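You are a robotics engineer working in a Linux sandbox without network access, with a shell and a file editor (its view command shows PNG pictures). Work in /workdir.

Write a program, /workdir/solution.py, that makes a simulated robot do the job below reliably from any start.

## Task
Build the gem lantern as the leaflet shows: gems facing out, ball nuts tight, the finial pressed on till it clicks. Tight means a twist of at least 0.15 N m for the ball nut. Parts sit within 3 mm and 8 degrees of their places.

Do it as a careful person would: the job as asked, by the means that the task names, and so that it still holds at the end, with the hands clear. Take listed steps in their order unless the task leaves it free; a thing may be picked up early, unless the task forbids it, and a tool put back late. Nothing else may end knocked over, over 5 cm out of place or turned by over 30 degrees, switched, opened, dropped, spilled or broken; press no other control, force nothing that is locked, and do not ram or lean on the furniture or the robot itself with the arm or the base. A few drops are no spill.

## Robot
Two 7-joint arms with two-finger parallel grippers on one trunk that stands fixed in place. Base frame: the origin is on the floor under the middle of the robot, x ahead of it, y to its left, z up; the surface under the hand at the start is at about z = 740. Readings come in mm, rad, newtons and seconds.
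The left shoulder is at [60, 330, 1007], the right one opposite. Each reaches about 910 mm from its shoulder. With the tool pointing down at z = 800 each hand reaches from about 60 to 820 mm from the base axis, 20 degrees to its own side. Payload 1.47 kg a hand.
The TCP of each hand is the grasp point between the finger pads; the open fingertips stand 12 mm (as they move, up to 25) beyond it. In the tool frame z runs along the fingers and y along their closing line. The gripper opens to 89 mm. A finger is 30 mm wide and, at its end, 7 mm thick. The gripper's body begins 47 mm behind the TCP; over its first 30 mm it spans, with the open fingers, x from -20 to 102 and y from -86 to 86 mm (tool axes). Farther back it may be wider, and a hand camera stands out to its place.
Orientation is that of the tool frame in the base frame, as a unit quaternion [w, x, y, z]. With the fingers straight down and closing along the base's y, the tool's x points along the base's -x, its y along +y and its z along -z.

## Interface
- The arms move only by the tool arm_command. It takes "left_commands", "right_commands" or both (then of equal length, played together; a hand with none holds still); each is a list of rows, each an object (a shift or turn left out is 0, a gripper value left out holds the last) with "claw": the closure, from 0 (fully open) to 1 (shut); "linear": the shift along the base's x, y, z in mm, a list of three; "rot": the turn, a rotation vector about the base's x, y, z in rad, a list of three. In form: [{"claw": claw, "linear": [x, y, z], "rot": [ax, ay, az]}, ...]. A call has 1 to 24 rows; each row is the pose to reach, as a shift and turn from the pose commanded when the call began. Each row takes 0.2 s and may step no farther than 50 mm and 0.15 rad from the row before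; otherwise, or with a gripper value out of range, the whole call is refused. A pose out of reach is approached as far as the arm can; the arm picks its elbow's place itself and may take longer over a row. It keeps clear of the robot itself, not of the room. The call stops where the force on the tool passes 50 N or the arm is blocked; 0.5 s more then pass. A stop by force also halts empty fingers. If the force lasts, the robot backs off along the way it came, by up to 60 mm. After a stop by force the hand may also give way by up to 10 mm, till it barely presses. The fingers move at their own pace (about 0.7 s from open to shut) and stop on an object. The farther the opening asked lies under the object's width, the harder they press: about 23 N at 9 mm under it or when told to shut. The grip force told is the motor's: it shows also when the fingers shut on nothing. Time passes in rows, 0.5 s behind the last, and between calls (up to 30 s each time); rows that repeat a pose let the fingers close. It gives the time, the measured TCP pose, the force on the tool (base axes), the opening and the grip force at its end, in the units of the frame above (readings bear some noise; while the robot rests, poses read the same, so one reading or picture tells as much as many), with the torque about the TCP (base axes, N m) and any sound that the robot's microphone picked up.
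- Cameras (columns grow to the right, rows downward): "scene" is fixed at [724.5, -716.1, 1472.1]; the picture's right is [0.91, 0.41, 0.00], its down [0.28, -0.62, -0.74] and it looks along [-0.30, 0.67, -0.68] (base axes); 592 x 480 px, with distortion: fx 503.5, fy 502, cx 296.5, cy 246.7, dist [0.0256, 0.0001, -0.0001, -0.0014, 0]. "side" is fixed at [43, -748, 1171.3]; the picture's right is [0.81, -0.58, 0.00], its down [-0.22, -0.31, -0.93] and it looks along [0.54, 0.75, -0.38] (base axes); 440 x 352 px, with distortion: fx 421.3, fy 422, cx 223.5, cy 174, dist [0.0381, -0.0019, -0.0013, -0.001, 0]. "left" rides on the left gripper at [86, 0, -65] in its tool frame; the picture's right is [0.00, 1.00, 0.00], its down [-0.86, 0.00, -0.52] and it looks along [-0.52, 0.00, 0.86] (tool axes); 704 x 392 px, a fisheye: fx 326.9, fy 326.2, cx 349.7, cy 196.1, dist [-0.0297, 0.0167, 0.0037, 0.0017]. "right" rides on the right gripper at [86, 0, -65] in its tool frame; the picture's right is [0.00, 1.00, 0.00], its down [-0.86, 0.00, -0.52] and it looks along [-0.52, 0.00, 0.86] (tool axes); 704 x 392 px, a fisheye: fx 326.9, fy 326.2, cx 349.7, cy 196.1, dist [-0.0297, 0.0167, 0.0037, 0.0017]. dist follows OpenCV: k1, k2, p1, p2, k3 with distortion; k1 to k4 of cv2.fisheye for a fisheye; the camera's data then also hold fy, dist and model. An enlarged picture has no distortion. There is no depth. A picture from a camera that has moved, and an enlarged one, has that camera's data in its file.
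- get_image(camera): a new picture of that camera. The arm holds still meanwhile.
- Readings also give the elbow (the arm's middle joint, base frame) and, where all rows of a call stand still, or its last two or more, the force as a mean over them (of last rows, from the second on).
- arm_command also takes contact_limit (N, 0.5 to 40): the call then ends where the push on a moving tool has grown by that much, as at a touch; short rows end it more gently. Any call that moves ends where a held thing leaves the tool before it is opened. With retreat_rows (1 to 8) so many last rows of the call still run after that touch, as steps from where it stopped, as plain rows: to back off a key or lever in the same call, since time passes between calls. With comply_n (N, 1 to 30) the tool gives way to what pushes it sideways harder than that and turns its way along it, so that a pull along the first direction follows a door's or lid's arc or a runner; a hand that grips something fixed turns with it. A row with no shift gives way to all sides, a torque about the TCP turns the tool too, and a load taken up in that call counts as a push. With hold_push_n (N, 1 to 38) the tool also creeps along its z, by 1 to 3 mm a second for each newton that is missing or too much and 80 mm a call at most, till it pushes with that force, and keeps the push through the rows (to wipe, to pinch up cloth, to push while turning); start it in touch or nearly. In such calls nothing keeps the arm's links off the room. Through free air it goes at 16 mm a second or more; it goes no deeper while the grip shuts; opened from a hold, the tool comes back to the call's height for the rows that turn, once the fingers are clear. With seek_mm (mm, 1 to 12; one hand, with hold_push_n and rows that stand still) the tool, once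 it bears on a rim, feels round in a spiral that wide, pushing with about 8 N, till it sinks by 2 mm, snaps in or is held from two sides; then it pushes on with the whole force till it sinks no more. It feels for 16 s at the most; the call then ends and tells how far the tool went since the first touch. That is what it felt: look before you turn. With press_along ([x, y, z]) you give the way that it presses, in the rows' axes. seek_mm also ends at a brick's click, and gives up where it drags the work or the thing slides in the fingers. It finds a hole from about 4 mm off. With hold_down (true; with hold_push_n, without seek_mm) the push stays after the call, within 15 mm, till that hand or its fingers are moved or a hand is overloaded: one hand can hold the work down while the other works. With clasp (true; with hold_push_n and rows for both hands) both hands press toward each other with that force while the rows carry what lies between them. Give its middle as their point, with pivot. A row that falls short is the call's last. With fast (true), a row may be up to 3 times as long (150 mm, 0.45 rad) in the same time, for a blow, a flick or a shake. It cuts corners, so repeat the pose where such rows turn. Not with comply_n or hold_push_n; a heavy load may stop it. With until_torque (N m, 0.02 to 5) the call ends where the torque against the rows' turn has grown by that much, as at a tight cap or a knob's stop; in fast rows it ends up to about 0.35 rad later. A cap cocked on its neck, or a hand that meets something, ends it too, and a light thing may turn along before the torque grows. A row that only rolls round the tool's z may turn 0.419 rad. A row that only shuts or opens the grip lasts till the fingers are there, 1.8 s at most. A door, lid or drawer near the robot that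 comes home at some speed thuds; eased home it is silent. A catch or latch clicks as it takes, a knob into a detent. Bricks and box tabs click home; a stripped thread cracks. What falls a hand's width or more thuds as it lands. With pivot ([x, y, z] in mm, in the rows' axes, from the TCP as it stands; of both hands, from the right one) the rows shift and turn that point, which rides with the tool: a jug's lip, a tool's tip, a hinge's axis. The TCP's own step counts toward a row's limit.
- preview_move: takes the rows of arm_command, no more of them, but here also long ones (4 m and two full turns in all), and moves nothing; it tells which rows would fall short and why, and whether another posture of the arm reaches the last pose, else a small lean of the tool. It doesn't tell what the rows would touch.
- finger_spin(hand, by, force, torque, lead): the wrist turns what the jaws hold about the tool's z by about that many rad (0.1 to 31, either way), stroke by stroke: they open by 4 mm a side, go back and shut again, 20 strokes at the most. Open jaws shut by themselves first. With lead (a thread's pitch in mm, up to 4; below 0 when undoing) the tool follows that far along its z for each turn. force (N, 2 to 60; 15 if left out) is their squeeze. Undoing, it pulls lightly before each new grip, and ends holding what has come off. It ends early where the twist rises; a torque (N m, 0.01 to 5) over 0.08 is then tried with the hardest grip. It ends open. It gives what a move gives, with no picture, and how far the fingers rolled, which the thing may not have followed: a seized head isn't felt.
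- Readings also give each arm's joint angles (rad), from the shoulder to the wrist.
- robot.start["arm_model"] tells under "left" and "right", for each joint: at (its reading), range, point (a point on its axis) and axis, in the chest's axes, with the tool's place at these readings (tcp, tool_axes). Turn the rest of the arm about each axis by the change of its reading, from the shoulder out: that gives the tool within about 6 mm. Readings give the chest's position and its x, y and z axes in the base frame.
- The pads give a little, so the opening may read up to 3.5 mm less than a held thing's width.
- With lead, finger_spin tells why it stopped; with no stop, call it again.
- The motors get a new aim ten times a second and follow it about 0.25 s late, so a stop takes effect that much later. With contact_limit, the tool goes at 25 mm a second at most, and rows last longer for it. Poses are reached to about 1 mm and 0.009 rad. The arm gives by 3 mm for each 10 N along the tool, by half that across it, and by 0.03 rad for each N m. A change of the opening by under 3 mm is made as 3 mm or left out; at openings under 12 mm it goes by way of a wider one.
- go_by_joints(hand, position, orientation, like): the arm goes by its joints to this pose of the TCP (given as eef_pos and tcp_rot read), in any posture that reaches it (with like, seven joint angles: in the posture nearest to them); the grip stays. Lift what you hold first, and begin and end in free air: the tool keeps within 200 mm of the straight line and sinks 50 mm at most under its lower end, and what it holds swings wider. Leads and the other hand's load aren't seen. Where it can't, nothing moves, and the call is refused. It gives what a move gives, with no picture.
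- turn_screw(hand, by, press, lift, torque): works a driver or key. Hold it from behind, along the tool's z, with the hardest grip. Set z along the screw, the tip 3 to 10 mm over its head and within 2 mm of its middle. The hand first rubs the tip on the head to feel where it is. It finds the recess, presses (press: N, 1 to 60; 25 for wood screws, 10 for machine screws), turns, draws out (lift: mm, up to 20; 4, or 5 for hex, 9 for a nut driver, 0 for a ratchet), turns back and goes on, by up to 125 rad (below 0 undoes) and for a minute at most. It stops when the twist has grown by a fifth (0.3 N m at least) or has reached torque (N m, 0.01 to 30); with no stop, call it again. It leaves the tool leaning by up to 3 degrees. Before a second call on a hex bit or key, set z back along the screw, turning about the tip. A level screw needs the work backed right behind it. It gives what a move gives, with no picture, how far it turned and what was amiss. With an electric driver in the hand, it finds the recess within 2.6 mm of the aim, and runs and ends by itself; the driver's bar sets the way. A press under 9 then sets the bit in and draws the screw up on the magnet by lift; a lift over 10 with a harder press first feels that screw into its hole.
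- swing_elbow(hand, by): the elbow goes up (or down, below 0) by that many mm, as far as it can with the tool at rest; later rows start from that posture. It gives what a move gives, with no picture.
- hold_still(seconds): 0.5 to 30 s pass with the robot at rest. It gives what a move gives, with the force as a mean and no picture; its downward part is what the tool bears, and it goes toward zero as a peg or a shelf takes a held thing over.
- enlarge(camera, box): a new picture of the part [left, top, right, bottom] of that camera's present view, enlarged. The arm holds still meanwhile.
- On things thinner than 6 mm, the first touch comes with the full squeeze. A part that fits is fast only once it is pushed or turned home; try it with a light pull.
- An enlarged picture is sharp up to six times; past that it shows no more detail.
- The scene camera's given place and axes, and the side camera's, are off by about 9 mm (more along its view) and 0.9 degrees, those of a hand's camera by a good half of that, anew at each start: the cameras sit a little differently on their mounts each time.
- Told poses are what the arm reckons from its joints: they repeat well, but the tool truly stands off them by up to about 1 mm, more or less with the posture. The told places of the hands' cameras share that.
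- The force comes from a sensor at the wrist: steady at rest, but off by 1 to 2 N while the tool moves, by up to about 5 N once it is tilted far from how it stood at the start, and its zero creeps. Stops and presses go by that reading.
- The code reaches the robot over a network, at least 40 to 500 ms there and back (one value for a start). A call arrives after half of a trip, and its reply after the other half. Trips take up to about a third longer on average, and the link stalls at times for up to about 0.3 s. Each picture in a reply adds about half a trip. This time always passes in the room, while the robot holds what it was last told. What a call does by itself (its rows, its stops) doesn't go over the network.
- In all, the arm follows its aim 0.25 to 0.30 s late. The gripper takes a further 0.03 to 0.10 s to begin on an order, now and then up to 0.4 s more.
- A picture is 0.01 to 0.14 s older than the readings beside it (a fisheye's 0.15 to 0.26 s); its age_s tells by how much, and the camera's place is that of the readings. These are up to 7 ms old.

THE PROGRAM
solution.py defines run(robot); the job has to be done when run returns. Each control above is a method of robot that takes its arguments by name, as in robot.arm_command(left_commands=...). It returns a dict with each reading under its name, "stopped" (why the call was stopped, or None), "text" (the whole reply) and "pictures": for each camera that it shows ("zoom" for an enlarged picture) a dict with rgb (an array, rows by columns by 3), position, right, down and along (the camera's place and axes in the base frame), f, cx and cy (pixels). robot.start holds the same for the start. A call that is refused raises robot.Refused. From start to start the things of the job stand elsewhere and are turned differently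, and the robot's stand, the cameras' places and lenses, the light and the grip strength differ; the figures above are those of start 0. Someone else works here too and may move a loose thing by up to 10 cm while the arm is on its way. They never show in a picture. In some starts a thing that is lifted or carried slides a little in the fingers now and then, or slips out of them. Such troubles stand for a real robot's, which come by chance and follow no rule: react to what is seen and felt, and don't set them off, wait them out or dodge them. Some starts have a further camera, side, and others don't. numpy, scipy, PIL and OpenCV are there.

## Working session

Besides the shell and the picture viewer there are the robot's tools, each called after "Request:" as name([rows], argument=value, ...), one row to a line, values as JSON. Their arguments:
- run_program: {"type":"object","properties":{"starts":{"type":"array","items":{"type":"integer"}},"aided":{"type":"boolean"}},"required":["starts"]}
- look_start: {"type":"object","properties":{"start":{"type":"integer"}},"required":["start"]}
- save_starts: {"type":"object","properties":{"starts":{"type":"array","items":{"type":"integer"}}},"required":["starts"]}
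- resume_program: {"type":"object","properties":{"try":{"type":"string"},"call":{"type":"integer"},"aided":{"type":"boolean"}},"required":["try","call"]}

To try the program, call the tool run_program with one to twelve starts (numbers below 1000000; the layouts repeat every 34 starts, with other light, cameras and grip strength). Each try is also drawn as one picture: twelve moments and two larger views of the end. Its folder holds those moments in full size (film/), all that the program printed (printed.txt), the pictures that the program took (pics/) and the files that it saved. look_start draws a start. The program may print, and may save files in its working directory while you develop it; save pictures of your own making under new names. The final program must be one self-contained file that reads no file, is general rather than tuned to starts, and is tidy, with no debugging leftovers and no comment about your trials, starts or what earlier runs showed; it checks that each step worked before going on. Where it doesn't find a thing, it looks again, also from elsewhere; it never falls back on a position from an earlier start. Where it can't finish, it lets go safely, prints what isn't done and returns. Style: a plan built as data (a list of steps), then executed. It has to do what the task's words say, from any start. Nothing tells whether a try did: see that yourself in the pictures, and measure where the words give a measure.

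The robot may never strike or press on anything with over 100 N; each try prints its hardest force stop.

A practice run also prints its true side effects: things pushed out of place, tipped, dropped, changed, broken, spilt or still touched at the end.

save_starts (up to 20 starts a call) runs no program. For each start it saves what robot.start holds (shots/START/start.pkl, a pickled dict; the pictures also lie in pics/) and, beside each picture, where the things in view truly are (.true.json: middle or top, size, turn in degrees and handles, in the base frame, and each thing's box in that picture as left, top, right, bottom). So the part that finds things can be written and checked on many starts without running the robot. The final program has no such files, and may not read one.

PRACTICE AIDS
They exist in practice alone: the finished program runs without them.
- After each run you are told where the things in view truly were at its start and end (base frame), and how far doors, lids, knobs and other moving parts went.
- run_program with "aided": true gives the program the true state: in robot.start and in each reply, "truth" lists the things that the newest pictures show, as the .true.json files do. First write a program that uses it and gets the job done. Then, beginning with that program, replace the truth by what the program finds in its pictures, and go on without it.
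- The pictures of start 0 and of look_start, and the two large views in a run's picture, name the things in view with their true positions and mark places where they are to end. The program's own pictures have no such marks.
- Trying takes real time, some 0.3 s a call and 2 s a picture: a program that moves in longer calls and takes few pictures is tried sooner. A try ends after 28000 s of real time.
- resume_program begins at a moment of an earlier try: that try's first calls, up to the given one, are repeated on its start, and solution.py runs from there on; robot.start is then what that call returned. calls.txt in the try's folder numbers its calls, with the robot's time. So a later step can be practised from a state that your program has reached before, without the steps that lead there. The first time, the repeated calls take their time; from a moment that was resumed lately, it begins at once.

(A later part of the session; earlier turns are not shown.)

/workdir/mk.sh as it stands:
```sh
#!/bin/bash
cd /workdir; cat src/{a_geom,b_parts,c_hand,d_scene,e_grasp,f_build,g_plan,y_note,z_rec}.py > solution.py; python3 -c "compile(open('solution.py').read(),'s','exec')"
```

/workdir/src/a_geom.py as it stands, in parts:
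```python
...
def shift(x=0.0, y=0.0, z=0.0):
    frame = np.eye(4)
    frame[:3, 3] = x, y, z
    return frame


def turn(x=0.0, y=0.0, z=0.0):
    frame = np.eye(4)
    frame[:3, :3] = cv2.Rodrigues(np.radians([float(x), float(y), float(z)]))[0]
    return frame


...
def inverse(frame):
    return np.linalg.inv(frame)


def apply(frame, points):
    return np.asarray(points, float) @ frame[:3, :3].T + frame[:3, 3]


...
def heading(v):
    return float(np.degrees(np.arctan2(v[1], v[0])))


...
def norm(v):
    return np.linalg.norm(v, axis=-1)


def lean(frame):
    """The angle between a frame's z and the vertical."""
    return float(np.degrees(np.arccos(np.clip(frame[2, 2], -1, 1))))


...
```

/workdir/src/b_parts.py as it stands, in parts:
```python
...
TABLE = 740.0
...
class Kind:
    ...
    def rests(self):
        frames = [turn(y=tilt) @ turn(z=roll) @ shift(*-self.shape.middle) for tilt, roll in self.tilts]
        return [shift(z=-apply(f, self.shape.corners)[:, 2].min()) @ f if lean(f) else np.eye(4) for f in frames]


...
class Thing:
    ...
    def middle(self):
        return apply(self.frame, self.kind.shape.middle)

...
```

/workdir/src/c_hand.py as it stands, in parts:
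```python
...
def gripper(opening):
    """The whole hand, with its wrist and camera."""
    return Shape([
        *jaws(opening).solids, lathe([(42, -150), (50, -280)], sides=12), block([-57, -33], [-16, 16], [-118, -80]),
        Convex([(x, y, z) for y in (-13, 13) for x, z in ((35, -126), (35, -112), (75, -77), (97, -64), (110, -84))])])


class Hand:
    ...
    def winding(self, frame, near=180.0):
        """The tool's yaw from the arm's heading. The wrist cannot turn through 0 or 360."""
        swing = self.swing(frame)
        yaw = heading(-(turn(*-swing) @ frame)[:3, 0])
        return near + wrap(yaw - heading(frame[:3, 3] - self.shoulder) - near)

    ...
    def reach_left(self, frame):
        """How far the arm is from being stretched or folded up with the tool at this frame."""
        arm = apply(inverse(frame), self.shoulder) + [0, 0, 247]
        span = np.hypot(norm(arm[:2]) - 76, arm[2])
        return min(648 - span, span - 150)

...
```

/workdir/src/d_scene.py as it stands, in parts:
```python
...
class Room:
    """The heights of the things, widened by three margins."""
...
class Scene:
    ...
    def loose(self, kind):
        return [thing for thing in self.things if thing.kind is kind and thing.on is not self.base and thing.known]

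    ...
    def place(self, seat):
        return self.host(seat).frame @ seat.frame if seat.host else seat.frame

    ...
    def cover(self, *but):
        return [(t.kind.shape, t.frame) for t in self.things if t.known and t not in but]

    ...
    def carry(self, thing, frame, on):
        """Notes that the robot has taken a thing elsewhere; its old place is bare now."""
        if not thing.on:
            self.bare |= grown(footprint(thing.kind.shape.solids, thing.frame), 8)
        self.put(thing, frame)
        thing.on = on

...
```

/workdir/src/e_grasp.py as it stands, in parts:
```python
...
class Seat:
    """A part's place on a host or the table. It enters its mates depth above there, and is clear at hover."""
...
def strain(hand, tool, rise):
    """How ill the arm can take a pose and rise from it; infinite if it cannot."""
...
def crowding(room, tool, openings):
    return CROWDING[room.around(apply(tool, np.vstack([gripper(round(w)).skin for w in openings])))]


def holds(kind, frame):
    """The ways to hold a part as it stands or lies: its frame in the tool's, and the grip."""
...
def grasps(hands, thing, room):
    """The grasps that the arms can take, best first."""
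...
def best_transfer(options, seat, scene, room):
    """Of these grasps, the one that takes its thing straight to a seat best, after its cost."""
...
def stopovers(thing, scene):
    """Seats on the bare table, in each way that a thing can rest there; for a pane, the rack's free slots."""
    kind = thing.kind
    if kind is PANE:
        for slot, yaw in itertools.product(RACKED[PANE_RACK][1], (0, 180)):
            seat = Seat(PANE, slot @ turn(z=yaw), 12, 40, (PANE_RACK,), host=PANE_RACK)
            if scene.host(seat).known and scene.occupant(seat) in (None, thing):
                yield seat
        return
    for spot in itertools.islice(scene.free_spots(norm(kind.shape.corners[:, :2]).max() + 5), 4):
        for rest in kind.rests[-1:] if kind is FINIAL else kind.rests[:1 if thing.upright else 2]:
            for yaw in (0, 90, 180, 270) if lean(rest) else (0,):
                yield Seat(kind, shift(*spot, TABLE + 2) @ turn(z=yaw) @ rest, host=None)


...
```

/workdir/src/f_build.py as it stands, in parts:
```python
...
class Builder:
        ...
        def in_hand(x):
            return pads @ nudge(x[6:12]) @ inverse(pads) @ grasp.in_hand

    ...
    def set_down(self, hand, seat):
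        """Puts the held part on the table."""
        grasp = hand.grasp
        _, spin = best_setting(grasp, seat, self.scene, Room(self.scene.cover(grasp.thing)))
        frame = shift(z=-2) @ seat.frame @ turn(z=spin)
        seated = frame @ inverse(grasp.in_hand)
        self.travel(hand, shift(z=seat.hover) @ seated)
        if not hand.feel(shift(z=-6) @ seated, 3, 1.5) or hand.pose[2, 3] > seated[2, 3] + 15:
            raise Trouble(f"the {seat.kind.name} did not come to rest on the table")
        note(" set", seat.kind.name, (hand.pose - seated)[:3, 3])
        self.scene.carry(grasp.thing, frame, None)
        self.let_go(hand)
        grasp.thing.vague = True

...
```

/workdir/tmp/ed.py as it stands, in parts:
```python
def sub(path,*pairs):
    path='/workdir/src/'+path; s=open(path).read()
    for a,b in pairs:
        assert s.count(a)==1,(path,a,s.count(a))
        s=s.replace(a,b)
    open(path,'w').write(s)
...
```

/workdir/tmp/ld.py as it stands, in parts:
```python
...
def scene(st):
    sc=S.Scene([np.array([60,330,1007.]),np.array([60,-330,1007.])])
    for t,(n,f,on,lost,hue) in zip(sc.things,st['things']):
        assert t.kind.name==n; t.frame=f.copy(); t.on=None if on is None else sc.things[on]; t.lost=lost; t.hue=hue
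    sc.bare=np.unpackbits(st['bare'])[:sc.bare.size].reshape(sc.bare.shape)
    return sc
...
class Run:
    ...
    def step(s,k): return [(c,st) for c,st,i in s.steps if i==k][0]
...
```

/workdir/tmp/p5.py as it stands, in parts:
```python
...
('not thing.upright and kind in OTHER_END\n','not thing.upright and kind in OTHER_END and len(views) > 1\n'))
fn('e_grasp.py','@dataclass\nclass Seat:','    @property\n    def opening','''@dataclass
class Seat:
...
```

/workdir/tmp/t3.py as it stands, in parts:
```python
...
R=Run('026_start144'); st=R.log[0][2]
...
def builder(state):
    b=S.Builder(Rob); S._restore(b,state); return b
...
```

```bash
cd /workdir && sed -n 290,530p src/f_build.py; cat tmp/t3.py; cat src/x_drop.py; cat res.py; cat tmp/ed.py; cat tmp/ld.py
```

```text
        seated = frame @ inverse(grasp.in_hand)
        self.travel(hand, shift(z=seat.hover) @ seated)
        if not hand.feel(shift(z=-6) @ seated, 3, 1.5) or hand.pose[2, 3] > seated[2, 3] + 15:
            raise Trouble(f"the {seat.kind.name} did not come to rest on the table")
        note(" set", seat.kind.name, (hand.pose - seated)[:3, 3])
        self.scene.carry(grasp.thing, frame, None)
        self.let_go(hand)
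        grasp.thing.vague = True

    def fetch(self, seat):
        """Gives the hand that holds the part for a seat, in a grasp that takes it there."""
        for _ in range(9):
            grasp, stopover = next_transfer(self.hands, seat, self.scene)
            fallen = [thing for thing in self.scene.loose(seat.kind) if not thing.upright]
            if not grasp:
                if not fallen or any(hand.grasp for hand in self.hands):
                    break
                self.drag(fallen[0])
            elif grasp.thing.vague:
                self.examine(grasp)
            else:
                if not grasp.hand.grasp:
                    self.take(grasp)
                if not stopover:
                    return grasp.hand
                (self.insert if stopover.host else self.set_down)(grasp.hand, stopover)
        raise Trouble(f"no {seat.kind.name} can be taken to its place")

    def approach(self, hand, seat, spin):
        """Brings the held part just over its seat, by eye; gives the tool's seated frame."""
        grasp, hover, corners = hand.grasp, shift(z=seat.hover), seat.kind.shape.corners
        place = self.scene.place(seat) @ turn(z=spin)
        self.travel(hand, hover @ place @ inverse(grasp.in_hand))
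        self.scene.carry(grasp.thing, place, self.scene.host(seat))
        self.watch(self.other(hand), seat)
        for _ in range(3):
            seated = self.align(hand, seat, spin, close=False)
            miss = apply(hover @ seated @ grasp.in_hand, corners) - apply(hand.pose @ grasp.in_hand, corners)
            hand.move(hover @ seated)
            if norm(miss).max() < 4:
                break
        if hand.feel(shift(z=seat.depth + 8) @ seated, 4, 4):
            raise Trouble(f"the {seat.kind.name} met something above its place")
        return self.align(hand, seat, spin, close=True)

    def lead_in(self, hand, seat, seated):
        """Sets one corner of a pane in its groove and slides it home there, so the other finds room."""
        in_hand = hand.grasp.in_hand
        for x, z, tilt in ((-1.5, 6, 4), (-1.5, -0.8, 4), (1.3, -0.8, 4), (1.0, -5, 0), (0, -9, 0)):
            met = hand.feel(seated @ in_hand @ shift(x, 0, seat.depth + z) @ turn(y=tilt) @ inverse(in_hand), 4, 1)
            if met:
                note("  lead met", x, z, hand.force)
            if met and x < 1.2:
                return

    def lower(self, hand, seat, seated):
        """Feels the part down into its seat, trying beside the spot wherever it bears on a rim."""
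        levels = {seat.depth + 4: 2, seat.depth + 1.5: 1, max(seat.depth - 4, 0): 0.7, 7: 4, -4: 0.7}
        for k, aside in enumerate(PECKS):
            line, height = shift(*aside) @ seated, hand.pose[2, 3] - seated[2, 3]
            if k:
                hand.move(shift(z=2.5) @ hand.pose, shift(z=height + 2) @ line)
            for level, step in sorted(levels.items(), reverse=True):
                if level < height and hand.feel(shift(z=level) @ line, 5, step):
                    hand.move(shift(z=-1.5) @ hand.pose)
                    break
            note("  down", seat.kind.name, aside[:2], (hand.pose - seated)[:3, 3], hand.force)
            if hand.pose[2, 3] < seated[2, 3] + SLACK.get(seat.kind, 3):
                return
            if hand.pose[2, 3] > seated[2, 3] + seat.depth + 4:
                break
        raise Trouble(f"the {seat.kind.name} did not go in")

    def insert(self, hand, seat):
        """Puts the held part in a seat on a host."""
        part = hand.grasp.thing
        _, spin = best_setting(hand.grasp, seat, self.scene, Room(self.scene.cover(part)))
        seated = self.approach(hand, seat, spin)
        if seat.kind is PANE:
            self.lead_in(hand, seat, seated)
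        self.lower(hand, seat, seated)
        if seat.kind in (NUT, FINIAL):
            part.frame = shift(z=hand.pose[2, 3] - seated[2, 3]) @ part.frame
        self.let_go(hand)

    # -------- steps

    def find_things(self):
        for hand in self.hands:
            hand.move(shift(z=max(0, HIGH - hand.pose[2, 3])) @ hand.pose)
        for _ in LOOKOUT_SHIFTS:
            self.survey()
            if not self.scene.missing():
                return
        raise Trouble("not found: " + ", ".join(self.scene.missing()))

    def fetch_base(self):
        """Draws the base in a little, if the arm at the racks does not reach over all of it."""
        base, racks = self.scene.base, self.scene.loose(PANE_RACK)
        hand = min(self.hands, key=lambda hand: norm(hand.shoulder - racks[0].middle))
        stations = np.vstack([square(44, 180), circle(44, 229, sides=4)])

        def reach(step):
            return min(hand.reach_left(tool_frame(point + step, 0)) for point in apply(base.frame, stations))

        if reach(0) > 25:
            return
        room, options = Room(self.scene.cover(base)), []
        plinth = apply(base.frame, Shape(BASE.shape.solids[:1]).skin) + [0, 0, 4]
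        for length, way in itertools.product(range(6, 160, 8), range(0, 360, 10)):
            step = length * unit(way)
            margins = [room.around(plinth + part * step) for part in np.arange(1, 0, -20 / length)]
            if min(margins) >= 6:
                worth = 3 * min(reach(step), 40) + 2 * margins[0] - length
                options.append((reach(step) < 10, -worth, length, way))
        *_, length, way = min(options)
        note("base", reach(0), length, way, reach(length * unit(way)))
        seat = Seat(BASE, shift(*length * unit(way)) @ base.frame, host=None)
        _, grasp = best_transfer(grasps(self.hands, base, room), seat, self.scene, room)
        if not grasp:
            raise Trouble("the base is out of reach")
        self.take(grasp)
        hand, there = grasp.hand, shift(*length * unit(way)) @ grasp.tool
        hand.move(shift(z=6) @ grasp.tool, shift(z=6) @ there, shift(z=-1) @ there, step=6)
        self.scene.carry(base, there @ grasp.in_hand, None)
        self.let_go(hand)
        self.locate(hand, base, 10)

    def make_room(self):
        """Moves the things aside that the fingers could not get at beside the built lantern."""
        scene = self.scene
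        for thing in [thing for kind in (NUT, DOME, FINIAL) for thing in scene.loose(kind)]:
            built = Room([*scene.cover(thing), (BUILT, scene.base.frame)])

            def hardship(trial):
                return min((grasp.cost for grasp in grasps(self.hands, trial, built)), default=np.inf)

            if norm(thing.middle - scene.base.middle) < 220 and hardship(thing) == np.inf:
                room = Room(scene.cover(thing))
                _, grasp, stopover = best_stopover(grasps(self.hands, thing, room), scene, room, hardship)
                note("room", thing.kind.name, thing.middle, stopover and stopover.frame[:2, 3])
                if grasp:
                    self.take(grasp)
                    self.set_down(grasp.hand, stopover)

    def fit_part(self, seat):
        """Sets a part in its seat, unless it has come to be there, and sees that it is."""
        if self.latest and self.latest.hand.grasp or not self.scene.occupant(seat):
            hand = self.fetch(seat)
            for each in self.hands:
                each.heard = ""
            self.insert(hand, seat)
        else:
            self.travel(self.latest.hand, self.latest.above)
        self.inspect(self.latest.hand, self.latest.thing)

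    def inspect(self, hand, part):
        """Sees that a part of the lantern is where it belongs."""
        place = part.frame
        self.locate(hand, part, 3)
        miss, part.frame = norm((part.frame - place)[:3, 3]), place
        if miss > 6:
            self.scene.lose(part)
            raise Trouble(f"the {part.kind.name} is not in its place")

    def upright_grasp(self, seat):
        """The best grasp from straight above on the part in a seat; an empty seat is filled first."""
        if not self.scene.occupant(seat) or self.latest.hand.grasp:
            self.fit_part(seat)
        part = self.scene.occupant(seat)
        options = [g for g in grasps(self.hands, part, Room(self.scene.cover(part))) if lean(g.tool) > 175]
        if not options:
            raise Trouble(f"the {seat.kind.name} is out of reach")
        return min(options, key=lambda g: g.cost + 0.5 * (g.hand is not self.latest.hand)
                   + 0.3 * norm(g.tool[:3, 0] - g.hand.pose[:3, 0]))

    def tighten(self, seat):
        """Runs a nut down its rod till the twist rises, and sees that it lies on the top."""
        grasp = self.upright_grasp(seat)
        hand, nut, tight = grasp.hand, grasp.thing, False
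        for _ in range(6):
            self.reach_for(grasp)
            reply = hand.call("finger_spin", hand=hand.name, by=15, force=15, torque=0.21, lead=0.8)
            note("spin", reply["text"].split("chest axes")[1].split("\n", 1)[-1].replace("\n", " | "))
            hand.move(grasp.above)
            if tight := "rose to the torque" in reply["text"]:
                break
        self.locate(hand, nut, 4)
        place = self.scene.place(seat)
        note(" nut z", (nut.frame - place)[:3, 3])
        if not tight or nut.frame[2, 3] > place[2, 3] + 3:
            raise Trouble("the nut is not tight on the top")
        nut.frame = place

    def press(self, seat):
        """Takes the finial from above and pushes it down, a little harder each time, till it is heard to click."""
        grasp = self.upright_grasp(seat)
        hand = grasp.hand
        if not self.clicked:
            self.take(grasp)
            rest, start = hand.force, hand.pose
            for _ in range(14):
                push = hand.force - rest
                note("press", push, (hand.pose - start)[:3, 3], hand.heard[:6], hand.opening)
                if self.clicked or push[2] > 34 or hand.pose[2, 3] < start[2, 3] - 9:
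                    break
                hand.command([{"linear": [0.25 * push[0], 0.25 * push[1], -3]}] * 2)
            self.let_go(hand)
        else:
            self.travel(hand, grasp.above)
        self.inspect(hand, grasp.thing)
        if not self.clicked:
            raise Trouble("the finial does not click")

    def withdraw(self):
        """Parks the hands; what one still holds goes back to where it was taken."""
        for hand in self.hands:
            if hand.grasp and not hand.slipped:
                self.travel(hand, hand.raised(hand.grasp.taken_at, 50))
                hand.feel(hand.grasp.taken_at, 3, 2)
                self.let_go(hand)
            hand.grasp = None
        for hand in self.hands:
            self.park(hand)

    def recover(self):
        """Gets ready for another try after a trouble."""
        for hand in self.hands:
            if hand.slipped:
                self.scene.lose(hand.grasp.thing)
                hand.grasp = None
        if self.attempt == 2:
            held = [hand.grasp.thing for hand in self.hands if hand.grasp]
            for thing in self.scene.things:
                if thing.kind in GRIPS and not thing.on and thing not in (self.scene.base, *held):
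                    self.scene.lose(thing)
        for hand in sorted(self.hands, key=lambda hand: hand.pose[2, 3], reverse=True):
            self.park(hand)
        if self.scene.missing():
            self.survey()
from ld import *
import time
R=Run('026_start144'); st=R.log[0][2]
class Rob:
    start={**st,'pictures':{c:dict(p,rgb=np.zeros(p['rgb'],np.uint8)) for c,p in st['pictures'].items()}}
def builder(state):
    b=S.Builder(Rob); S._restore(b,state); return b
def plan(b,k):
    t0=time.time(); g,s=S.next_transfer(b.hands,S.PLAN[k][2][0],b.scene); print('  ',S.NOTE[-1],round(time.time()-t0,1)); return g,s
def play(b,k):
    for _ in range(4):
        g,s=plan(b,k)
        if not s: return
        g.thing.frame=g.tool@g.in_hand; g.other_end=False
        _,spin=S.best_setting(g,s,b.scene,S.Room(b.scene.cover(g.thing)))
        b.scene.carry(g.thing,(b.scene.place(s) if s.host else S.shift(z=-2)@s.frame)@S.turn(z=spin),s.host and b.scene.host(s))
if __name__=='__main__':
  for name,kind,k,rest,xy,yaw in (('nut lying',S.NUT,20,1,None,40),('nut lying',S.NUT,20,1,(788,-45),130),('nut inverted',S.NUT,20,2,None,0),('post',S.POST,8,1,(480,400),10),('post',S.POST,8,1,(620,400),100),
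     ('pane flat',S.PANE,12,0,(640,330),20),('pane flat',S.PANE,12,1,(480,-60),100),('candle',S.CANDLE,4,1,None,70),('holder inv',S.HOLDER,3,2,None,0),('dome',S.DOME,22,2,None,200),('finial',S.FINIAL,23,0,None,0)):
    b=builder(R.step(k)[1]); t=b.scene.loose(kind)[0]; print(name,t.middle.round())
    b.scene.carry(t,S.shift(*(xy or t.middle[:2]),740)@S.turn(z=yaw)@kind.rests[rest],None)
    if kind is S.PANE: t.hue='pink'
    play(b,k)

import pickle as _pk, random as _rnd
def _save(b,name,views,extra=None):
    _pk.dump(dict(state=_state(b),views=[(cv2.imencode('.png',v.rgb)[1],v.f,v.centre,v.frame,v.table.copy(),v.tool) for v in views],extra=extra),open(name+'.pkl','wb'))
def drop(b,kind,height,tag):
    sc=b.scene
    seat=[s for s in SEATS if s.kind is kind][0]
    opts=[g for t in sc.loose(kind) if t.on or kind not in (PANE,POST) for g in grasps(b.hands,t,Room(sc.cover(t)))[:1]]
    g=_rnd.Random(tag).choice(opts); b.take(g); h=g.hand
    h.grasp=None
    n=max(1,round(height/14))
    h.command([{'linear':[0,0,14*k],**({'claw':1-(g.width+8)/88.8} if k>=n else {})} for k in range(1,12)])
    sc.lose(g.thing)
    got=[]; up=sc.update; sc.update=got.extend
    b.survey(); sc.update=up
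    r=h.robot.get_image(camera='scene'); tr=[t for t in r.get('truth',[]) if kind.name in t['name']]
    note('drop',tag,kind.name,height,g.thing.middle,[(t['centre'],t['yaw'],t.get('tilt')) for t in tr])
    _save(b,tag,got,dict(thing=sc.things.index(g.thing),truth=tr))
    h.robot.enlarge(camera='scene',box=[250,80,560,330])
    if g.thing.on: g.thing.on.lost=False
def drops(b,*items):
    for k,(kind,height) in enumerate(items):
        try: drop(b,kind,height,'drop%d%s%d'%(k,kind.name,height))
        except Trouble as e:
            note('TROUBLE',e)
            for t in b.scene.things:
                if t.kind in RACKED: t.lost=False
TRIES=1
# res.py run step [last] [as_step]: appends the state before that step to solution.py; prints the call to resume at
import sys,pickle,glob,zlib,base64,os
d=glob.glob('/workdir/runs/'+sys.argv[1])[0]; k=int(sys.argv[2]); last=int(sys.argv[3]) if len(sys.argv)>3 else 99
if os.path.exists(d+'/steps.pkl'): call,st=[(c,s) for c,s,i in pickle.load(open(d+'/steps.pkl','rb')) if i==k][0]
else: call,st=pickle.load(open(d+'/cap.pkl','rb'))['steps'][k]
start=pickle.load(open(d+'/rec.pkl','rb'))[0][2]
first=int(sys.argv[4]) if len(sys.argv)>4 else k
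open('/workdir/solution.py','a').write('\n_RESUME=%r\n'%base64.b64encode(zlib.compress(pickle.dumps((first,last,start,st)))))
print(os.path.basename(d),'call',call+len(open(d+'/calls.txt').readlines())-len(pickle.load(open(d+'/rec.pkl','rb')))+1)

def sub(path,*pairs):
    path='/workdir/src/'+path; s=open(path).read()
    for a,b in pairs:
        assert s.count(a)==1,(path,a,s.count(a))
        s=s.replace(a,b)
    open(path,'w').write(s)
def fn(path,start,end,new):
    """replace from start marker up to (not including) end marker"""
    path='/workdir/src/'+path; s=open(path).read()
    assert s.count(start)==1,(start,s.count(start))
    i=s.index(start); j=s.index(end,i+len(start)) if end else len(s)
    open(path,'w').write(s[:i]+new+s[j:])
import sys,pickle,glob,numpy as np
sys.path.insert(0,'/workdir')
import solution as S, dbg
def scene(st):
    sc=S.Scene([np.array([60,330,1007.]),np.array([60,-330,1007.])])
    for t,(n,f,on,lost,hue) in zip(sc.things,st['things']):
        assert t.kind.name==n; t.frame=f.copy(); t.on=None if on is None else sc.things[on]; t.lost=lost; t.hue=hue
    sc.bare=np.unpackbits(st['bare'])[:sc.bare.size].reshape(sc.bare.shape)
    return sc
def view(d):
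    v=S.View(dict(rgb=d['rgb'],f=d['f'],cx=d['centre'][0]+.5,cy=d['centre'][1]+.5),d['frame'],d['table']); v.tool=d['tool']; v.cover=[(S.jaws(round(d['opening'])),v.tool)]; return v
def cap(run): return pickle.load(open(glob.glob(f'/workdir/runs/{run}')[0]+'/cap.pkl','rb'))
from scipy.spatial.transform import Rotation
import cv2
class Run:
    def __init__(s,run):
        s.dir=glob.glob(f'/workdir/runs/{run}')[0]; s.log=pickle.load(open(s.dir+'/rec.pkl','rb')); s.steps=pickle.load(open(s.dir+'/steps.pkl','rb'))
        files=sorted(glob.glob(s.dir+'/pics/*zoom.png'),key=lambda f:int(f.split('/')[-1].split('_')[0]))
        s.looks=[i for i,(n,k,r) in enumerate(s.log) if n=='enlarge' and not isinstance(r,str)]
        s.file=dict(zip(s.looks,files[-len(s.looks):]))
    def step(s,k): return [(c,st) for c,st,i in s.steps if i==k][0]
    def view(s,i):
        name=s.log[i][1]['camera']; p=s.log[i][2]['pictures']['zoom']; mount,table,_=s.steps[-1][1]['hands'][name=='right']
        told=S.shift(*p['position']); told[:3,:3]=Rotation.from_matrix(np.column_stack([p[k] for k in ('right','down','along')])).as_matrix()
        op=next(s.log[j][2][name+'_gripper_width'] for j in range(i,-1,-1) if isinstance(s.log[j][2],dict) and name+'_gripper_width' in s.log[j][2])
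        v=S.View(dict(p,rgb=cv2.imread(s.file[i])[...,::-1]),told@mount,table); v.tool=told@S.inverse(S.CAMERA); v.cover=[(S.jaws(round(op)),v.tool)]; v.name=name
        return v
def drop(path):
    d=pickle.load(open(glob.glob('/workdir/runs/'+path)[0],'rb')); sc=scene(d['state']); vs=[]
    for png,f,c,frame,table,tool in d['views']:
        v=S.View(dict(rgb=cv2.imdecode(png,1),f=f,cx=c[0]+.5,cy=c[1]+.5),frame,table); v.tool=tool; v.cover=[(S.jaws(89),tool)]; vs.append(v)
    return sc,vs,sc.things[d['extra']['thing']],d['extra']
def crop(v,p,r=90,size=380):
    c=v.project(np.array([p],float))[0]; k=v.f*r/np.linalg.norm(v.frame[:3,3]-p)
    M=np.array([[size/2/k,0,size/2-c[0]*size/2/k],[0,size/2/k,size/2-c[1]*size/2/k]])
    return cv2.warpAffine(v.rgb[...,::-1],M,(size,size),flags=cv2.INTER_CUBIC)
def near(vs,p,n=4):
    return sorted([v for v in vs if v.inside(v.project(np.array([p],float)),20)[0]],key=lambda v:np.linalg.norm(v.frame[:3,3]-p))[:n]
```

```bash
cd /workdir && ./mk.sh && cd tmp && cat > t4.py <<'EOF'
from t3 import *
from collections import Counter
def dbgp(kind,k,rest,xy,yaw):
    b=builder(R.step(k)[1]); t=b.scene.loose(kind)[0]
    b.scene.carry(t,S.shift(*(xy or t.middle[:2]),740)@S.turn(z=yaw)@kind.rests[rest],None)
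    if kind is S.PANE: t.hue='pink'
    room=S.Room(b.scene.cover(t))
    print(kind.name,t.middle.round(),[(x.kind.name,x.middle[:2].round().tolist()) for x in b.scene.things if not x.on and np.linalg.norm(x.middle-t.middle)<250 and x is not t])
    hs=list(S.holds(kind,t.frame)); print('holds',len(hs))
    for ih,g in hs[:40]:
        tool=t.frame@S.inverse(ih)
        low=S.apply(tool,np.vstack([S.gripper(round(w)).skin for w in (g.width,min(g.width+16,88.8))]))[:,2].min()
        print('  ',g.width,round(180-S.lean(tool)),round(low,1),[round(S.strain(h,tool,40),1) for h in b.hands],S.crowding(room,tool,(g.width,min(g.width+16,88.8))))
    gs=S.grasps(b.hands,t,room); print('grasps',len(gs),[(round(g.cost,1),round(180-S.lean(g.tool))) for g in gs[:10]])
    for st in S.stopovers(t,b.scene):
        c,g=S.best_transfer(gs,st,b.scene,room); print('  stop',b.scene.place(st)[:3,3].round(),round(S.lean(st.frame)),c)
    return b,t,gs,room
if __name__=='__main__':
    dbgp(S.PANE,12,0,(640,330),20)
    dbgp(S.PANE,12,1,(480,-60),100)
EOF
python3 t4.py
```

```text
pane [640. 330. 743.] [('post rack', [474.0, 472.0]), ('pane rack', [466.0, 330.0]), ('base', [626.0, 157.0])]
holds 32
   76.6 0 740.8 [inf, inf] 0.0
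   76.6 0 740.8 [inf, inf] 0.0
   76.6 15 741.1 [inf, inf] 0.0
   76.6 15 741.1 [inf, inf] 0.0
   76.6 30 741.3 [inf, inf] 0.0
   76.6 30 741.3 [inf, inf] 0.0
   76.6 45 741.5 [inf, inf] 0.0
   76.6 45 741.5 [inf, inf] 0.0
   76.6 55 741.3 [inf, inf] 0.0
   76.6 55 741.3 [inf, inf] 0.0
   76.6 15 741.1 [inf, inf] 0.0
   76.6 15 741.1 [inf, inf] 0.0
   76.6 35 741.4 [inf, inf] 0.7
   76.6 35 741.4 [inf, inf] 0.7
   76.6 45 739.8 [inf, inf] inf
   76.6 45 739.8 [inf, inf] inf
   76.6 0 740.8 [np.float64(0.0), inf] 0.0
   76.6 0 740.8 [np.float64(0.0), inf] 0.0
   76.6 15 741.1 [np.float64(1.0), inf] 0.0
   76.6 15 741.1 [np.float64(1.0), inf] 0.0
   76.6 30 741.3 [np.float64(2.0), inf] 0.0
   76.6 30 741.3 [np.float64(2.0), inf] 0.0
   76.6 45 741.5 [np.float64(3.0), inf] 0.7
   76.6 45 741.5 [np.float64(3.0), inf] inf
   76.6 55 741.3 [np.float64(3.7), inf] inf
   76.6 55 741.3 [np.float64(3.7), inf] inf
   76.6 15 741.1 [np.float64(1.2), inf] 0.0
   76.6 15 741.1 [np.float64(1.2), inf] 0.0
   76.6 35 741.4 [inf, inf] 0.0
   76.6 35 741.4 [inf, inf] 0.0
   76.6 45 739.8 [inf, inf] 0.0
   76.6 45 739.8 [inf, inf] 0.0
grasps 16 [(np.float64(0.0), 0), (np.float64(0.0), 0), (np.float64(0.0), 0), (np.float64(0.0), 0), (np.float64(1.0), 15), (np.float64(1.0), 15), (np.float64(1.0), 15), (np.float64(1.0), 15), (np.float64(1.1), 15), (np.float64(1.1), 15)]
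  stop [537. 321. 746.] 0 inf
  stop [537. 321. 746.] 0 inf
  stop [490. 327. 746.] 0 inf
  stop [490. 327. 746.] 0 inf
  stop [442. 333. 746.] 0 inf
  stop [442. 333. 746.] 0 inf
  stop [394. 339. 746.] 0 inf
  stop [394. 339. 746.] 0 inf
pane [480. -60. 743.] [('top', [465.0, 127.0]), ('finial', [429.0, -274.0]), ('nut', [595.0, -253.0]), ('nut', [461.0, -176.0])]
holds 32
   76.6 0 741.3 [np.float64(1.7), np.float64(0.1)] 0.0
   76.6 0 741.3 [np.float64(1.7), np.float64(0.1)] 0.0
   76.6 15 741.6 [np.float64(2.7), np.float64(1.1)] 0.0
   76.6 15 741.6 [np.float64(2.7), np.float64(1.1)] 0.0
   76.6 30 741.8 [np.float64(4.3), np.float64(2.1)] 0.0
   76.6 30 741.8 [np.float64(4.4), np.float64(2.1)] 0.0
   76.6 45 742.0 [inf, np.float64(3.1)] 0.0
   76.6 45 742.0 [inf, np.float64(3.1)] 0.0
   76.6 55 741.8 [inf, np.float64(3.8)] 0.0
   76.6 55 741.8 [inf, np.float64(3.8)] 0.7
   76.6 15 741.6 [np.float64(2.7), np.float64(1.1)] 0.0
   76.6 15 741.6 [np.float64(2.7), np.float64(1.1)] 0.0
   76.6 35 741.9 [np.float64(4.0), np.float64(2.4)] 0.0
   76.6 35 741.9 [np.float64(4.0), np.float64(2.4)] 0.7
   76.6 45 740.3 [np.float64(4.7), np.float64(3.1)] inf
   76.6 45 740.3 [np.float64(4.7), np.float64(3.1)] inf
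   76.6 0 741.3 [np.float64(0.0), np.float64(0.7)] 0.0
   76.6 0 741.3 [np.float64(0.0), np.float64(0.7)] 0.0
   76.6 15 741.6 [np.float64(1.0), np.float64(1.7)] 0.0
   76.6 15 741.6 [np.float64(1.0), np.float64(1.7)] 0.0
   76.6 30 741.8 [np.float64(2.0), np.float64(2.7)] 0.0
   76.6 30 741.8 [np.float64(2.0), np.float64(2.7)] 0.0
   76.6 45 742.0 [np.float64(3.0), np.float64(3.7)] 0.0
   76.6 45 742.0 [np.float64(3.0), np.float64(3.8)] 0.0
   76.6 55 741.8 [np.float64(3.7), np.float64(4.5)] 0.0
   76.6 55 741.8 [np.float64(3.7), np.float64(4.5)] 0.0
   76.6 15 741.6 [np.float64(1.0), np.float64(1.7)] 0.0
   76.6 15 741.6 [np.float64(1.0), np.float64(1.7)] 0.0
   76.6 35 741.9 [np.float64(3.8), np.float64(3.0)] 0.0
   76.6 35 741.9 [np.float64(4.1), np.float64(3.0)] 0.0
   76.6 45 740.3 [inf, np.float64(3.7)] 0.7
   76.6 45 740.3 [inf, np.float64(3.7)] 0.7
grasps 108 [(np.float64(0.0), 0), (np.float64(0.0), 0), (np.float64(0.0), 0), (np.float64(0.0), 0), (np.float64(0.1), 0), (np.float64(0.1), 0), (np.float64(0.1), 0), (np.float64(0.1), 0), (np.float64(0.6), 0), (np.float64(0.6), 0)]
  stop [537. 321. 746.] 0 7.691639437877587
  stop [537. 321. 746.] 0 8.84446060034665
  stop [490. 327. 746.] 0 6.781965670040032
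  stop [490. 327. 746.] 0 10.28050617312502
  stop [442. 333. 746.] 0 6.760369952504588
  stop [442. 333. 746.] 0 10.110162402711321
  stop [394. 339. 746.] 0 6.751623285158763
  stop [394. 339. 746.] 0 9.55575372275708
```

```bash
cd /workdir/tmp && cat > t5.py <<'EOF'
from t4 import *
import io,contextlib
with contextlib.redirect_stdout(io.StringIO()): b,t,gs,room=dbgp(S.PANE,12,0,(640,330),20)
print(S.heading(t.frame[:3,2]))
for g in gs:
    print(round(g.cost,1),round(180-S.lean(g.tool)),g.other_end,g.tool[:3,2].round(2),g.tool[:3,0].round(2))
    for st in list(S.stopovers(t,b.scene))[:4]:
        tool=b.scene.place(st)@S.inverse(g.in_hand)
        if S.lean(tool)>=120: print('     ',tool[:3,3].round(),tool[:3,2].round(2),round(g.hand.winding(tool)),round(g.hand.reach_left(tool)),S.strain(g.hand,tool,40),S.crowding(room,tool,(76.6,86.6)))
EOF
python3 t5.py
```

```text
20.0
0.0 0 True [-0. -0. -1.] [ 0.94  0.34 -0.  ]
0.0 0 True [-0. -0. -1.] [ 0.94  0.34 -0.  ]
0.0 0 False [-0. -0. -1.] [ 0.94  0.34 -0.  ]
0.0 0 False [-0. -0. -1.] [ 0.94  0.34 -0.  ]
1.0 15 True [ 0.24  0.09 -0.97] [0.91 0.33 0.26]
1.0 15 True [ 0.24  0.09 -0.97] [0.91 0.33 0.26]
1.0 15 False [ 0.24  0.09 -0.97] [0.91 0.33 0.26]
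1.0 15 False [ 0.24  0.09 -0.97] [0.91 0.33 0.26]
1.1 15 True [-0.24 -0.09 -0.97] [ 0.91  0.33 -0.26]
1.1 15 True [-0.24 -0.09 -0.97] [ 0.91  0.33 -0.26]
1.2 15 False [-0.24 -0.09 -0.97] [ 0.91  0.33 -0.26]
1.2 15 False [-0.24 -0.09 -0.97] [ 0.91  0.33 -0.26]
2.0 30 False [ 0.47  0.17 -0.87] [0.81 0.3  0.5 ]
2.0 30 False [ 0.47  0.17 -0.87] [0.81 0.3  0.5 ]
3.7 45 False [ 0.66  0.24 -0.71] [0.66 0.24 0.71]
5.0 30 True [ 0.47  0.17 -0.87] [0.81 0.3  0.5 ]
```

```bash
cd /workdir/tmp && cat > t5.py <<'EOF'
from t4 import *
import io,contextlib
b,t,gs,room=dbgp(S.NUT,20,2,None,0)
sts=list(S.stopovers(t,b.scene))[:5]
seen=set()
for g in gs:
    key=tuple(g.in_hand[:3,3].round(1))+(round(180-S.lean(g.tool)),)
    if key in seen: continue
    seen.add(key)
    res=[]
    for st in sts:
      for spin in st.spins:
        tool=b.scene.place(st)@S.turn(z=spin)@S.inverse(g.in_hand)
        if S.lean(tool)>=120: 
            low=S.apply(tool,np.vstack([S.gripper(round(w)).skin for w in (22,32)]))[:,2].min()
            res.append((round(low,1),round(180-S.lean(tool)),S.strain(g.hand,tool,40)))
    print(key,g.cost,sorted(res,reverse=True)[:3])
EOF
python3 t5.py | tail -32
```

```text
  stop [492. -30. 753.] 90 inf
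  stop [480. -18. 753.] 90 inf
  stop [432. -66. 742.] 0 inf
  stop [420. -66. 753.] 90 inf
  stop [432. -78. 753.] 90 inf
  stop [444. -66. 753.] 90 inf
  stop [432. -54. 753.] 90 inf
  stop [432.   6. 742.] 0 inf
  stop [420.   6. 753.] 90 inf
  stop [432.  -6. 753.] 90 inf
  stop [444.   6. 753.] 90 inf
  stop [432.  18. 753.] 90 inf
  stop [516. -78. 742.] 0 inf
  stop [504. -78. 753.] 90 inf
  stop [516. -90. 753.] 90 inf
  stop [528. -78. 753.] 90 inf
  stop [516. -66. 753.] 90 inf
(np.float64(1.8), np.float64(0.0), np.float64(4.8), 15) 1.204906691091769 []
(np.float64(0.1), np.float64(0.0), np.float64(4.4), 15) 1.2234305825963911 []
(np.float64(3.5), np.float64(0.0), np.float64(8.3), 30) 2.0147150451611804 []
(np.float64(0.2), np.float64(0.0), np.float64(6.4), 30) 2.017708424812962 []
(np.float64(0.3), np.float64(0.0), np.float64(6.4), 30) 2.0256602815988436 []
(np.float64(-1.8), np.float64(0.0), np.float64(4.8), 15) 2.8472506791335275 []
(np.float64(-0.1), np.float64(0.0), np.float64(4.4), 15) 2.8864750345644676 []
(np.float64(4.9), np.float64(-0.0), np.float64(11.5), 45) 3.002812612748055 [(np.float64(737.0), 45, np.float64(4.761057370633022)), (np.float64(737.0), 45, np.float64(4.6928376833025895)), (np.float64(737.0), 45, np.float64(3.9841828682901044))]
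(np.float64(0.4), np.float64(0.0), np.float64(6.9), 45) 3.003849012350548 [(np.float64(730.5), 45, np.float64(4.760980463762691)), (np.float64(730.5), 45, np.float64(4.7153540559598595)), (np.float64(730.5), 45, np.float64(3.984178436844387))]
(np.float64(-4.0), np.float64(-0.0), np.float64(9.4), 35) 3.529345433565047 [(np.float64(735.5), 55, inf), (np.float64(735.5), 55, np.float64(5.816499439554944)), (np.float64(735.5), 55, np.float64(3.708153393223275))]
(np.float64(-0.3), np.float64(-0.0), np.float64(6.7), 35) 3.5647385895913284 [(np.float64(731.0), 55, inf), (np.float64(731.0), 55, np.float64(5.8419581081475345)), (np.float64(731.0), 55, np.float64(3.7081475177845418))]
(np.float64(5.7), np.float64(-0.0), np.float64(13.4), 55) 3.6685809792517112 [(np.float64(738.8), 35, np.float64(4.099008476323593)), (np.float64(738.8), 35, np.float64(3.322296312195676)), (np.float64(738.8), 35, np.float64(2.5895834662215282))]
(np.float64(0.4), np.float64(-0.0), np.float64(5.8), 55) 3.669630068992868 [(np.float64(729.5), 35, np.float64(4.098984479967178)), (np.float64(729.5), 35, np.float64(3.3222948182266183)), (np.float64(729.5), 35, np.float64(2.59054266819625))]
(np.float64(-4.9), np.float64(0.0), np.float64(11.5), 45) 4.088168516506731 [(np.float64(737.0), 45, np.float64(6.5575587729031675)), (np.float64(737.0), 45, np.float64(4.320177807178158)), (np.float64(737.0), 45, np.float64(3.0412637344128233))]
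(np.float64(-0.4), np.float64(0.0), np.float64(6.9), 45) 4.124748219124876 [(np.float64(730.5), 45, np.float64(6.5800751455604365)), (np.float64(730.5), 45, np.float64(4.324668735309745)), (np.float64(730.5), 45, np.float64(3.041259302967106))]
```

```bash
cd /workdir/tmp && python3 - <<'EOF'
from ed import *
sub('e_grasp.py',("yield Seat(kind, shift(*spot, TABLE + 2) @ turn(z=yaw) @ rest, host=None)","yield Seat(kind, shift(*spot, TABLE + (6 if lean(rest) else 2)) @ turn(z=yaw) @ rest, host=None)"))
sub('f_build.py',("        frame = shift(z=-2) @ seat.frame @ turn(z=spin)\n","        frame = shift(z=TABLE - apply(seat.frame, seat.kind.shape.corners)[:, 2].min()) @ seat.frame @ turn(z=spin)\n"))
EOF
sed -i 's/(b.scene.place(s) if s.host else S.shift(z=-2)@s.frame)/(b.scene.place(s) if s.host else S.shift(z=740-S.apply(s.frame,s.kind.shape.corners)[:,2].min())@s.frame)/; s/S.PANE,12,/S.PANE,11,/g; s/t.hue=.pink./t.hue="teal"/' t3.py; cd .. && ./mk.sh && cd tmp && time python3 t3.py
```

```text
nut lying [735. -77. 752.]
   plan nut 32.36 ('right', 22.4, 15) (array([432.,  -6.]), 90) 2.2
   plan nut 9.4 ('left', 22.4, 55) (array([516.,  10.]), 0) 8.4
   plan nut 1.17 ('left', 22.4, 0) None 1.4
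nut lying [735. -77. 752.]
   plan nut 12.88 ('left', 22.4, 45) (array([432.,   6.]), 0) 7.7
   plan nut 1.17 ('left', 22.4, 0) None 1.5
nut inverted [735. -77. 752.]
   plan nut 36.04 ('right', 22.4, 55) (array([444., -66.]), 90) 14.0
   plan nut 9.26 ('left', 22.4, 55) (array([450.,  16.]), 0) 9.4
   plan nut 1.17 ('left', 22.4, 0) None 1.7
post [396. 465. 802.]
   plan post inf None None 0.3
post [396. 465. 802.]
   plan post 12.25 ('left', 18, 35) (array([432., -66.]), 0) 3.5
   plan post 3.92 ('left', 18, 0) None 0.4
pane flat [441. 333. 794.]
   plan pane inf None None 0.3
pane flat [441. 333. 794.]
   plan pane 10.77 ('left', 76.6, 55) (array([490., 327.]), 0) 0.8
   plan pane 1.99 ('left', 6, 0) None 0.3
candle [ 756. -268.  778.]
   plan candle 32.64 ('right', 36, 0) (array([ 432., -104.]), 90) 2.3
   plan candle 9.2 ('right', 36, 35) (array([522., -18.]), 0) 8.2
   plan candle 1.12 ('left', 36, 0) None 1.0
holder inv [ 655. -106.  756.]
   plan holder 36.03 ('right', 44, 55) (array([448., -66.]), 90) 13.4
   plan holder 9.37 ('right', 44, 55) (array([530., -84.]), 0) 5.8
   plan holder 1.15 ('left', 44, 0) None 1.2
dome [ 731. -197.  762.]
   plan dome 33.57 ('right', 56, 45) (array([538., -78.]), 90) 2.5
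   plan dome 9.07 ('right', 56, 55) (array([424., -54.]), 0) 7.9
   plan dome 1.03 ('left', 56, 0) None 1.5
finial [ 429. -274.  750.]
   plan finial 7.41 ('right', 20, 35) None 0.4
real	1m40.579s
user	1m40.123s
sys	0m0.547s
```

Request:
run_program(starts=[184,192])

```text
start 184: the program ran to its end; ended at 2210 s after 901 calls; force stops 0; side effects: none; picture: runs/029_start184/film.png
truly, at the start (base frame, mm): lantern base middle [502.0, 159.0, 804.0], turned 91.0 degrees; grooved post middle [481.0, 462.0, 802.0], turned -94.0 degrees; gem pane middle [449.0, 346.0, 793.0], turned -93.0 degrees; grooved post middle [532.0, 459.0, 802.0], turned -94.0 degrees; gem pane middle [497.0, 343.0, 793.0], turned -93.0 degrees; grooved post middle [584.0, 455.0, 802.0], turned -94.0 degrees; gem pane middle [593.0, 339.0, 793.0], turned -93.0 degrees; grooved post middle [636.0, 452.0, 802.0], turned -94.0 degrees; gem pane middle [545.0, 341.0, 793.0], turned -93.0 degrees; votive holder middle [374.0, 27.0, 756.0], turned 7.0 degrees; votive candle middle [499.0, -211.0, 779.0], turned 40.0 degrees; lantern top middle [497.0, -50.0, 749.0], turned -140.0 degrees; lantern dome middle [586.0, -234.0, 762.0], turned 165.0 degrees; ball nut middle [475.0, -312.0, 752.0], turned -67.0 degrees; ball nut middle [431.0, -276.0, 752.0], turned 175.0 degrees; ball nut middle [597.0, -307.0, 752.0], turned 172.0 degrees
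truly, at the end (base frame, mm): lantern base middle [503.0, 157.0, 804.0], turned 91.0 degrees; grooved post middle [459.0, 112.0, 804.0], turned -90.0 degrees; gem pane middle [503.0, 201.0, 805.0], turned -180.0 degrees; grooved post middle [459.0, 200.0, 804.0], turned -89.0 degrees; gem pane middle [458.0, 156.0, 805.0], turned -89.0 degrees; grooved post middle [547.0, 201.0, 804.0], turned -89.0 degrees; gem pane middle [504.0, 111.0, 805.0], turned 1.0 degrees; grooved post middle [548.0, 113.0, 804.0], turned -89.0 degrees; gem pane middle [549.0, 157.0, 805.0], turned 90.0 degrees; votive holder middle [503.0, 157.0, 774.0], turned 38.0 degrees; votive candle middle [503.0, 158.0, 801.0], turned 72.0 degrees; lantern top middle [503.0, 157.0, 863.0], turned -89.0 degrees; lantern dome middle [504.0, 157.0, 887.0], turned 180.0 degrees; ball nut middle [458.0, 200.0, 871.0], turned -81.0 degrees; ball nut middle [546.0, 201.0, 871.0], turned -125.0 degrees; ball nut middle [459.0, 112.0, 871.0], turned 162.0 degrees
The lantern is built.

start 192: the program ran to its end; ended at 2236 s after 950 calls; force stops 0; side effects: none; picture: runs/029_start192/film.png
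truly, at the start (base frame, mm): lantern base middle [628.0, -45.0, 804.0], turned 176.0 degrees; grooved post middle [540.0, 362.0, 802.0], turned -110.0 degrees; gem pane middle [688.0, 153.0, 793.0], turned -83.0 degrees; grooved post middle [588.0, 344.0, 802.0], turned -110.0 degrees; gem pane middle [736.0, 159.0, 793.0], turned -83.0 degrees; grooved post middle [637.0, 326.0, 802.0], turned -110.0 degrees; gem pane middle [831.0, 172.0, 793.0], turned -83.0 degrees; grooved post middle [685.0, 308.0, 802.0], turned -110.0 degrees; gem pane middle [784.0, 165.0, 793.0], turned -83.0 degrees; votive holder middle [512.0, 43.0, 756.0], turned 16.0 degrees; votive candle middle [489.0, -105.0, 779.0], turned -163.0 degrees; lantern top middle [557.0, -234.0, 749.0], turned -4.0 degrees; lantern dome middle [733.0, -367.0, 762.0], turned -16.0 degrees; ball nut middle [715.0, -166.0, 752.0], turned 176.0 degrees; ball nut middle [601.0, -432.0, 752.0], turned -96.0 degrees; ball nut middle [514.0, -344.0, 752.0], turned 64.0 degrees
truly, at the end (base frame, mm): lantern base middle [601.0, 27.0, 804.0], turned 176.0 degrees; grooved post middle [649.0, 67.0, 804.0], turned -93.0 degrees; gem pane middle [556.0, 31.0, 805.0], turned -94.0 degrees; grooved post middle [560.0, 74.0, 804.0], turned -96.0 degrees; gem pane middle [598.0, -19.0, 805.0], turned -4.0 degrees; grooved post middle [554.0, -13.0, 804.0], turned -97.0 degrees; gem pane middle [647.0, 23.0, 805.0], turned 86.0 degrees; grooved post middle [642.0, -20.0, 804.0], turned -96.0 degrees; gem pane middle [605.0, 72.0, 805.0], turned 176.0 degrees; votive holder middle [601.0, 27.0, 774.0], turned 28.0 degrees; votive candle middle [601.0, 27.0, 801.0], turned -152.0 degrees; lantern top middle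 [602.0, 27.0, 863.0], turned -4.0 degrees; lantern dome middle [602.0, 27.0, 887.0], turned 10.0 degrees; ball nut middle [648.0, 68.0, 871.0], turned 152.0 degrees; ball nut middle [561.0, 74.0, 871.0], turned -99.0 degrees; ball nut middle [554.0, -13.0, 871.0], turned 61.0 degrees
The lantern is built.
```

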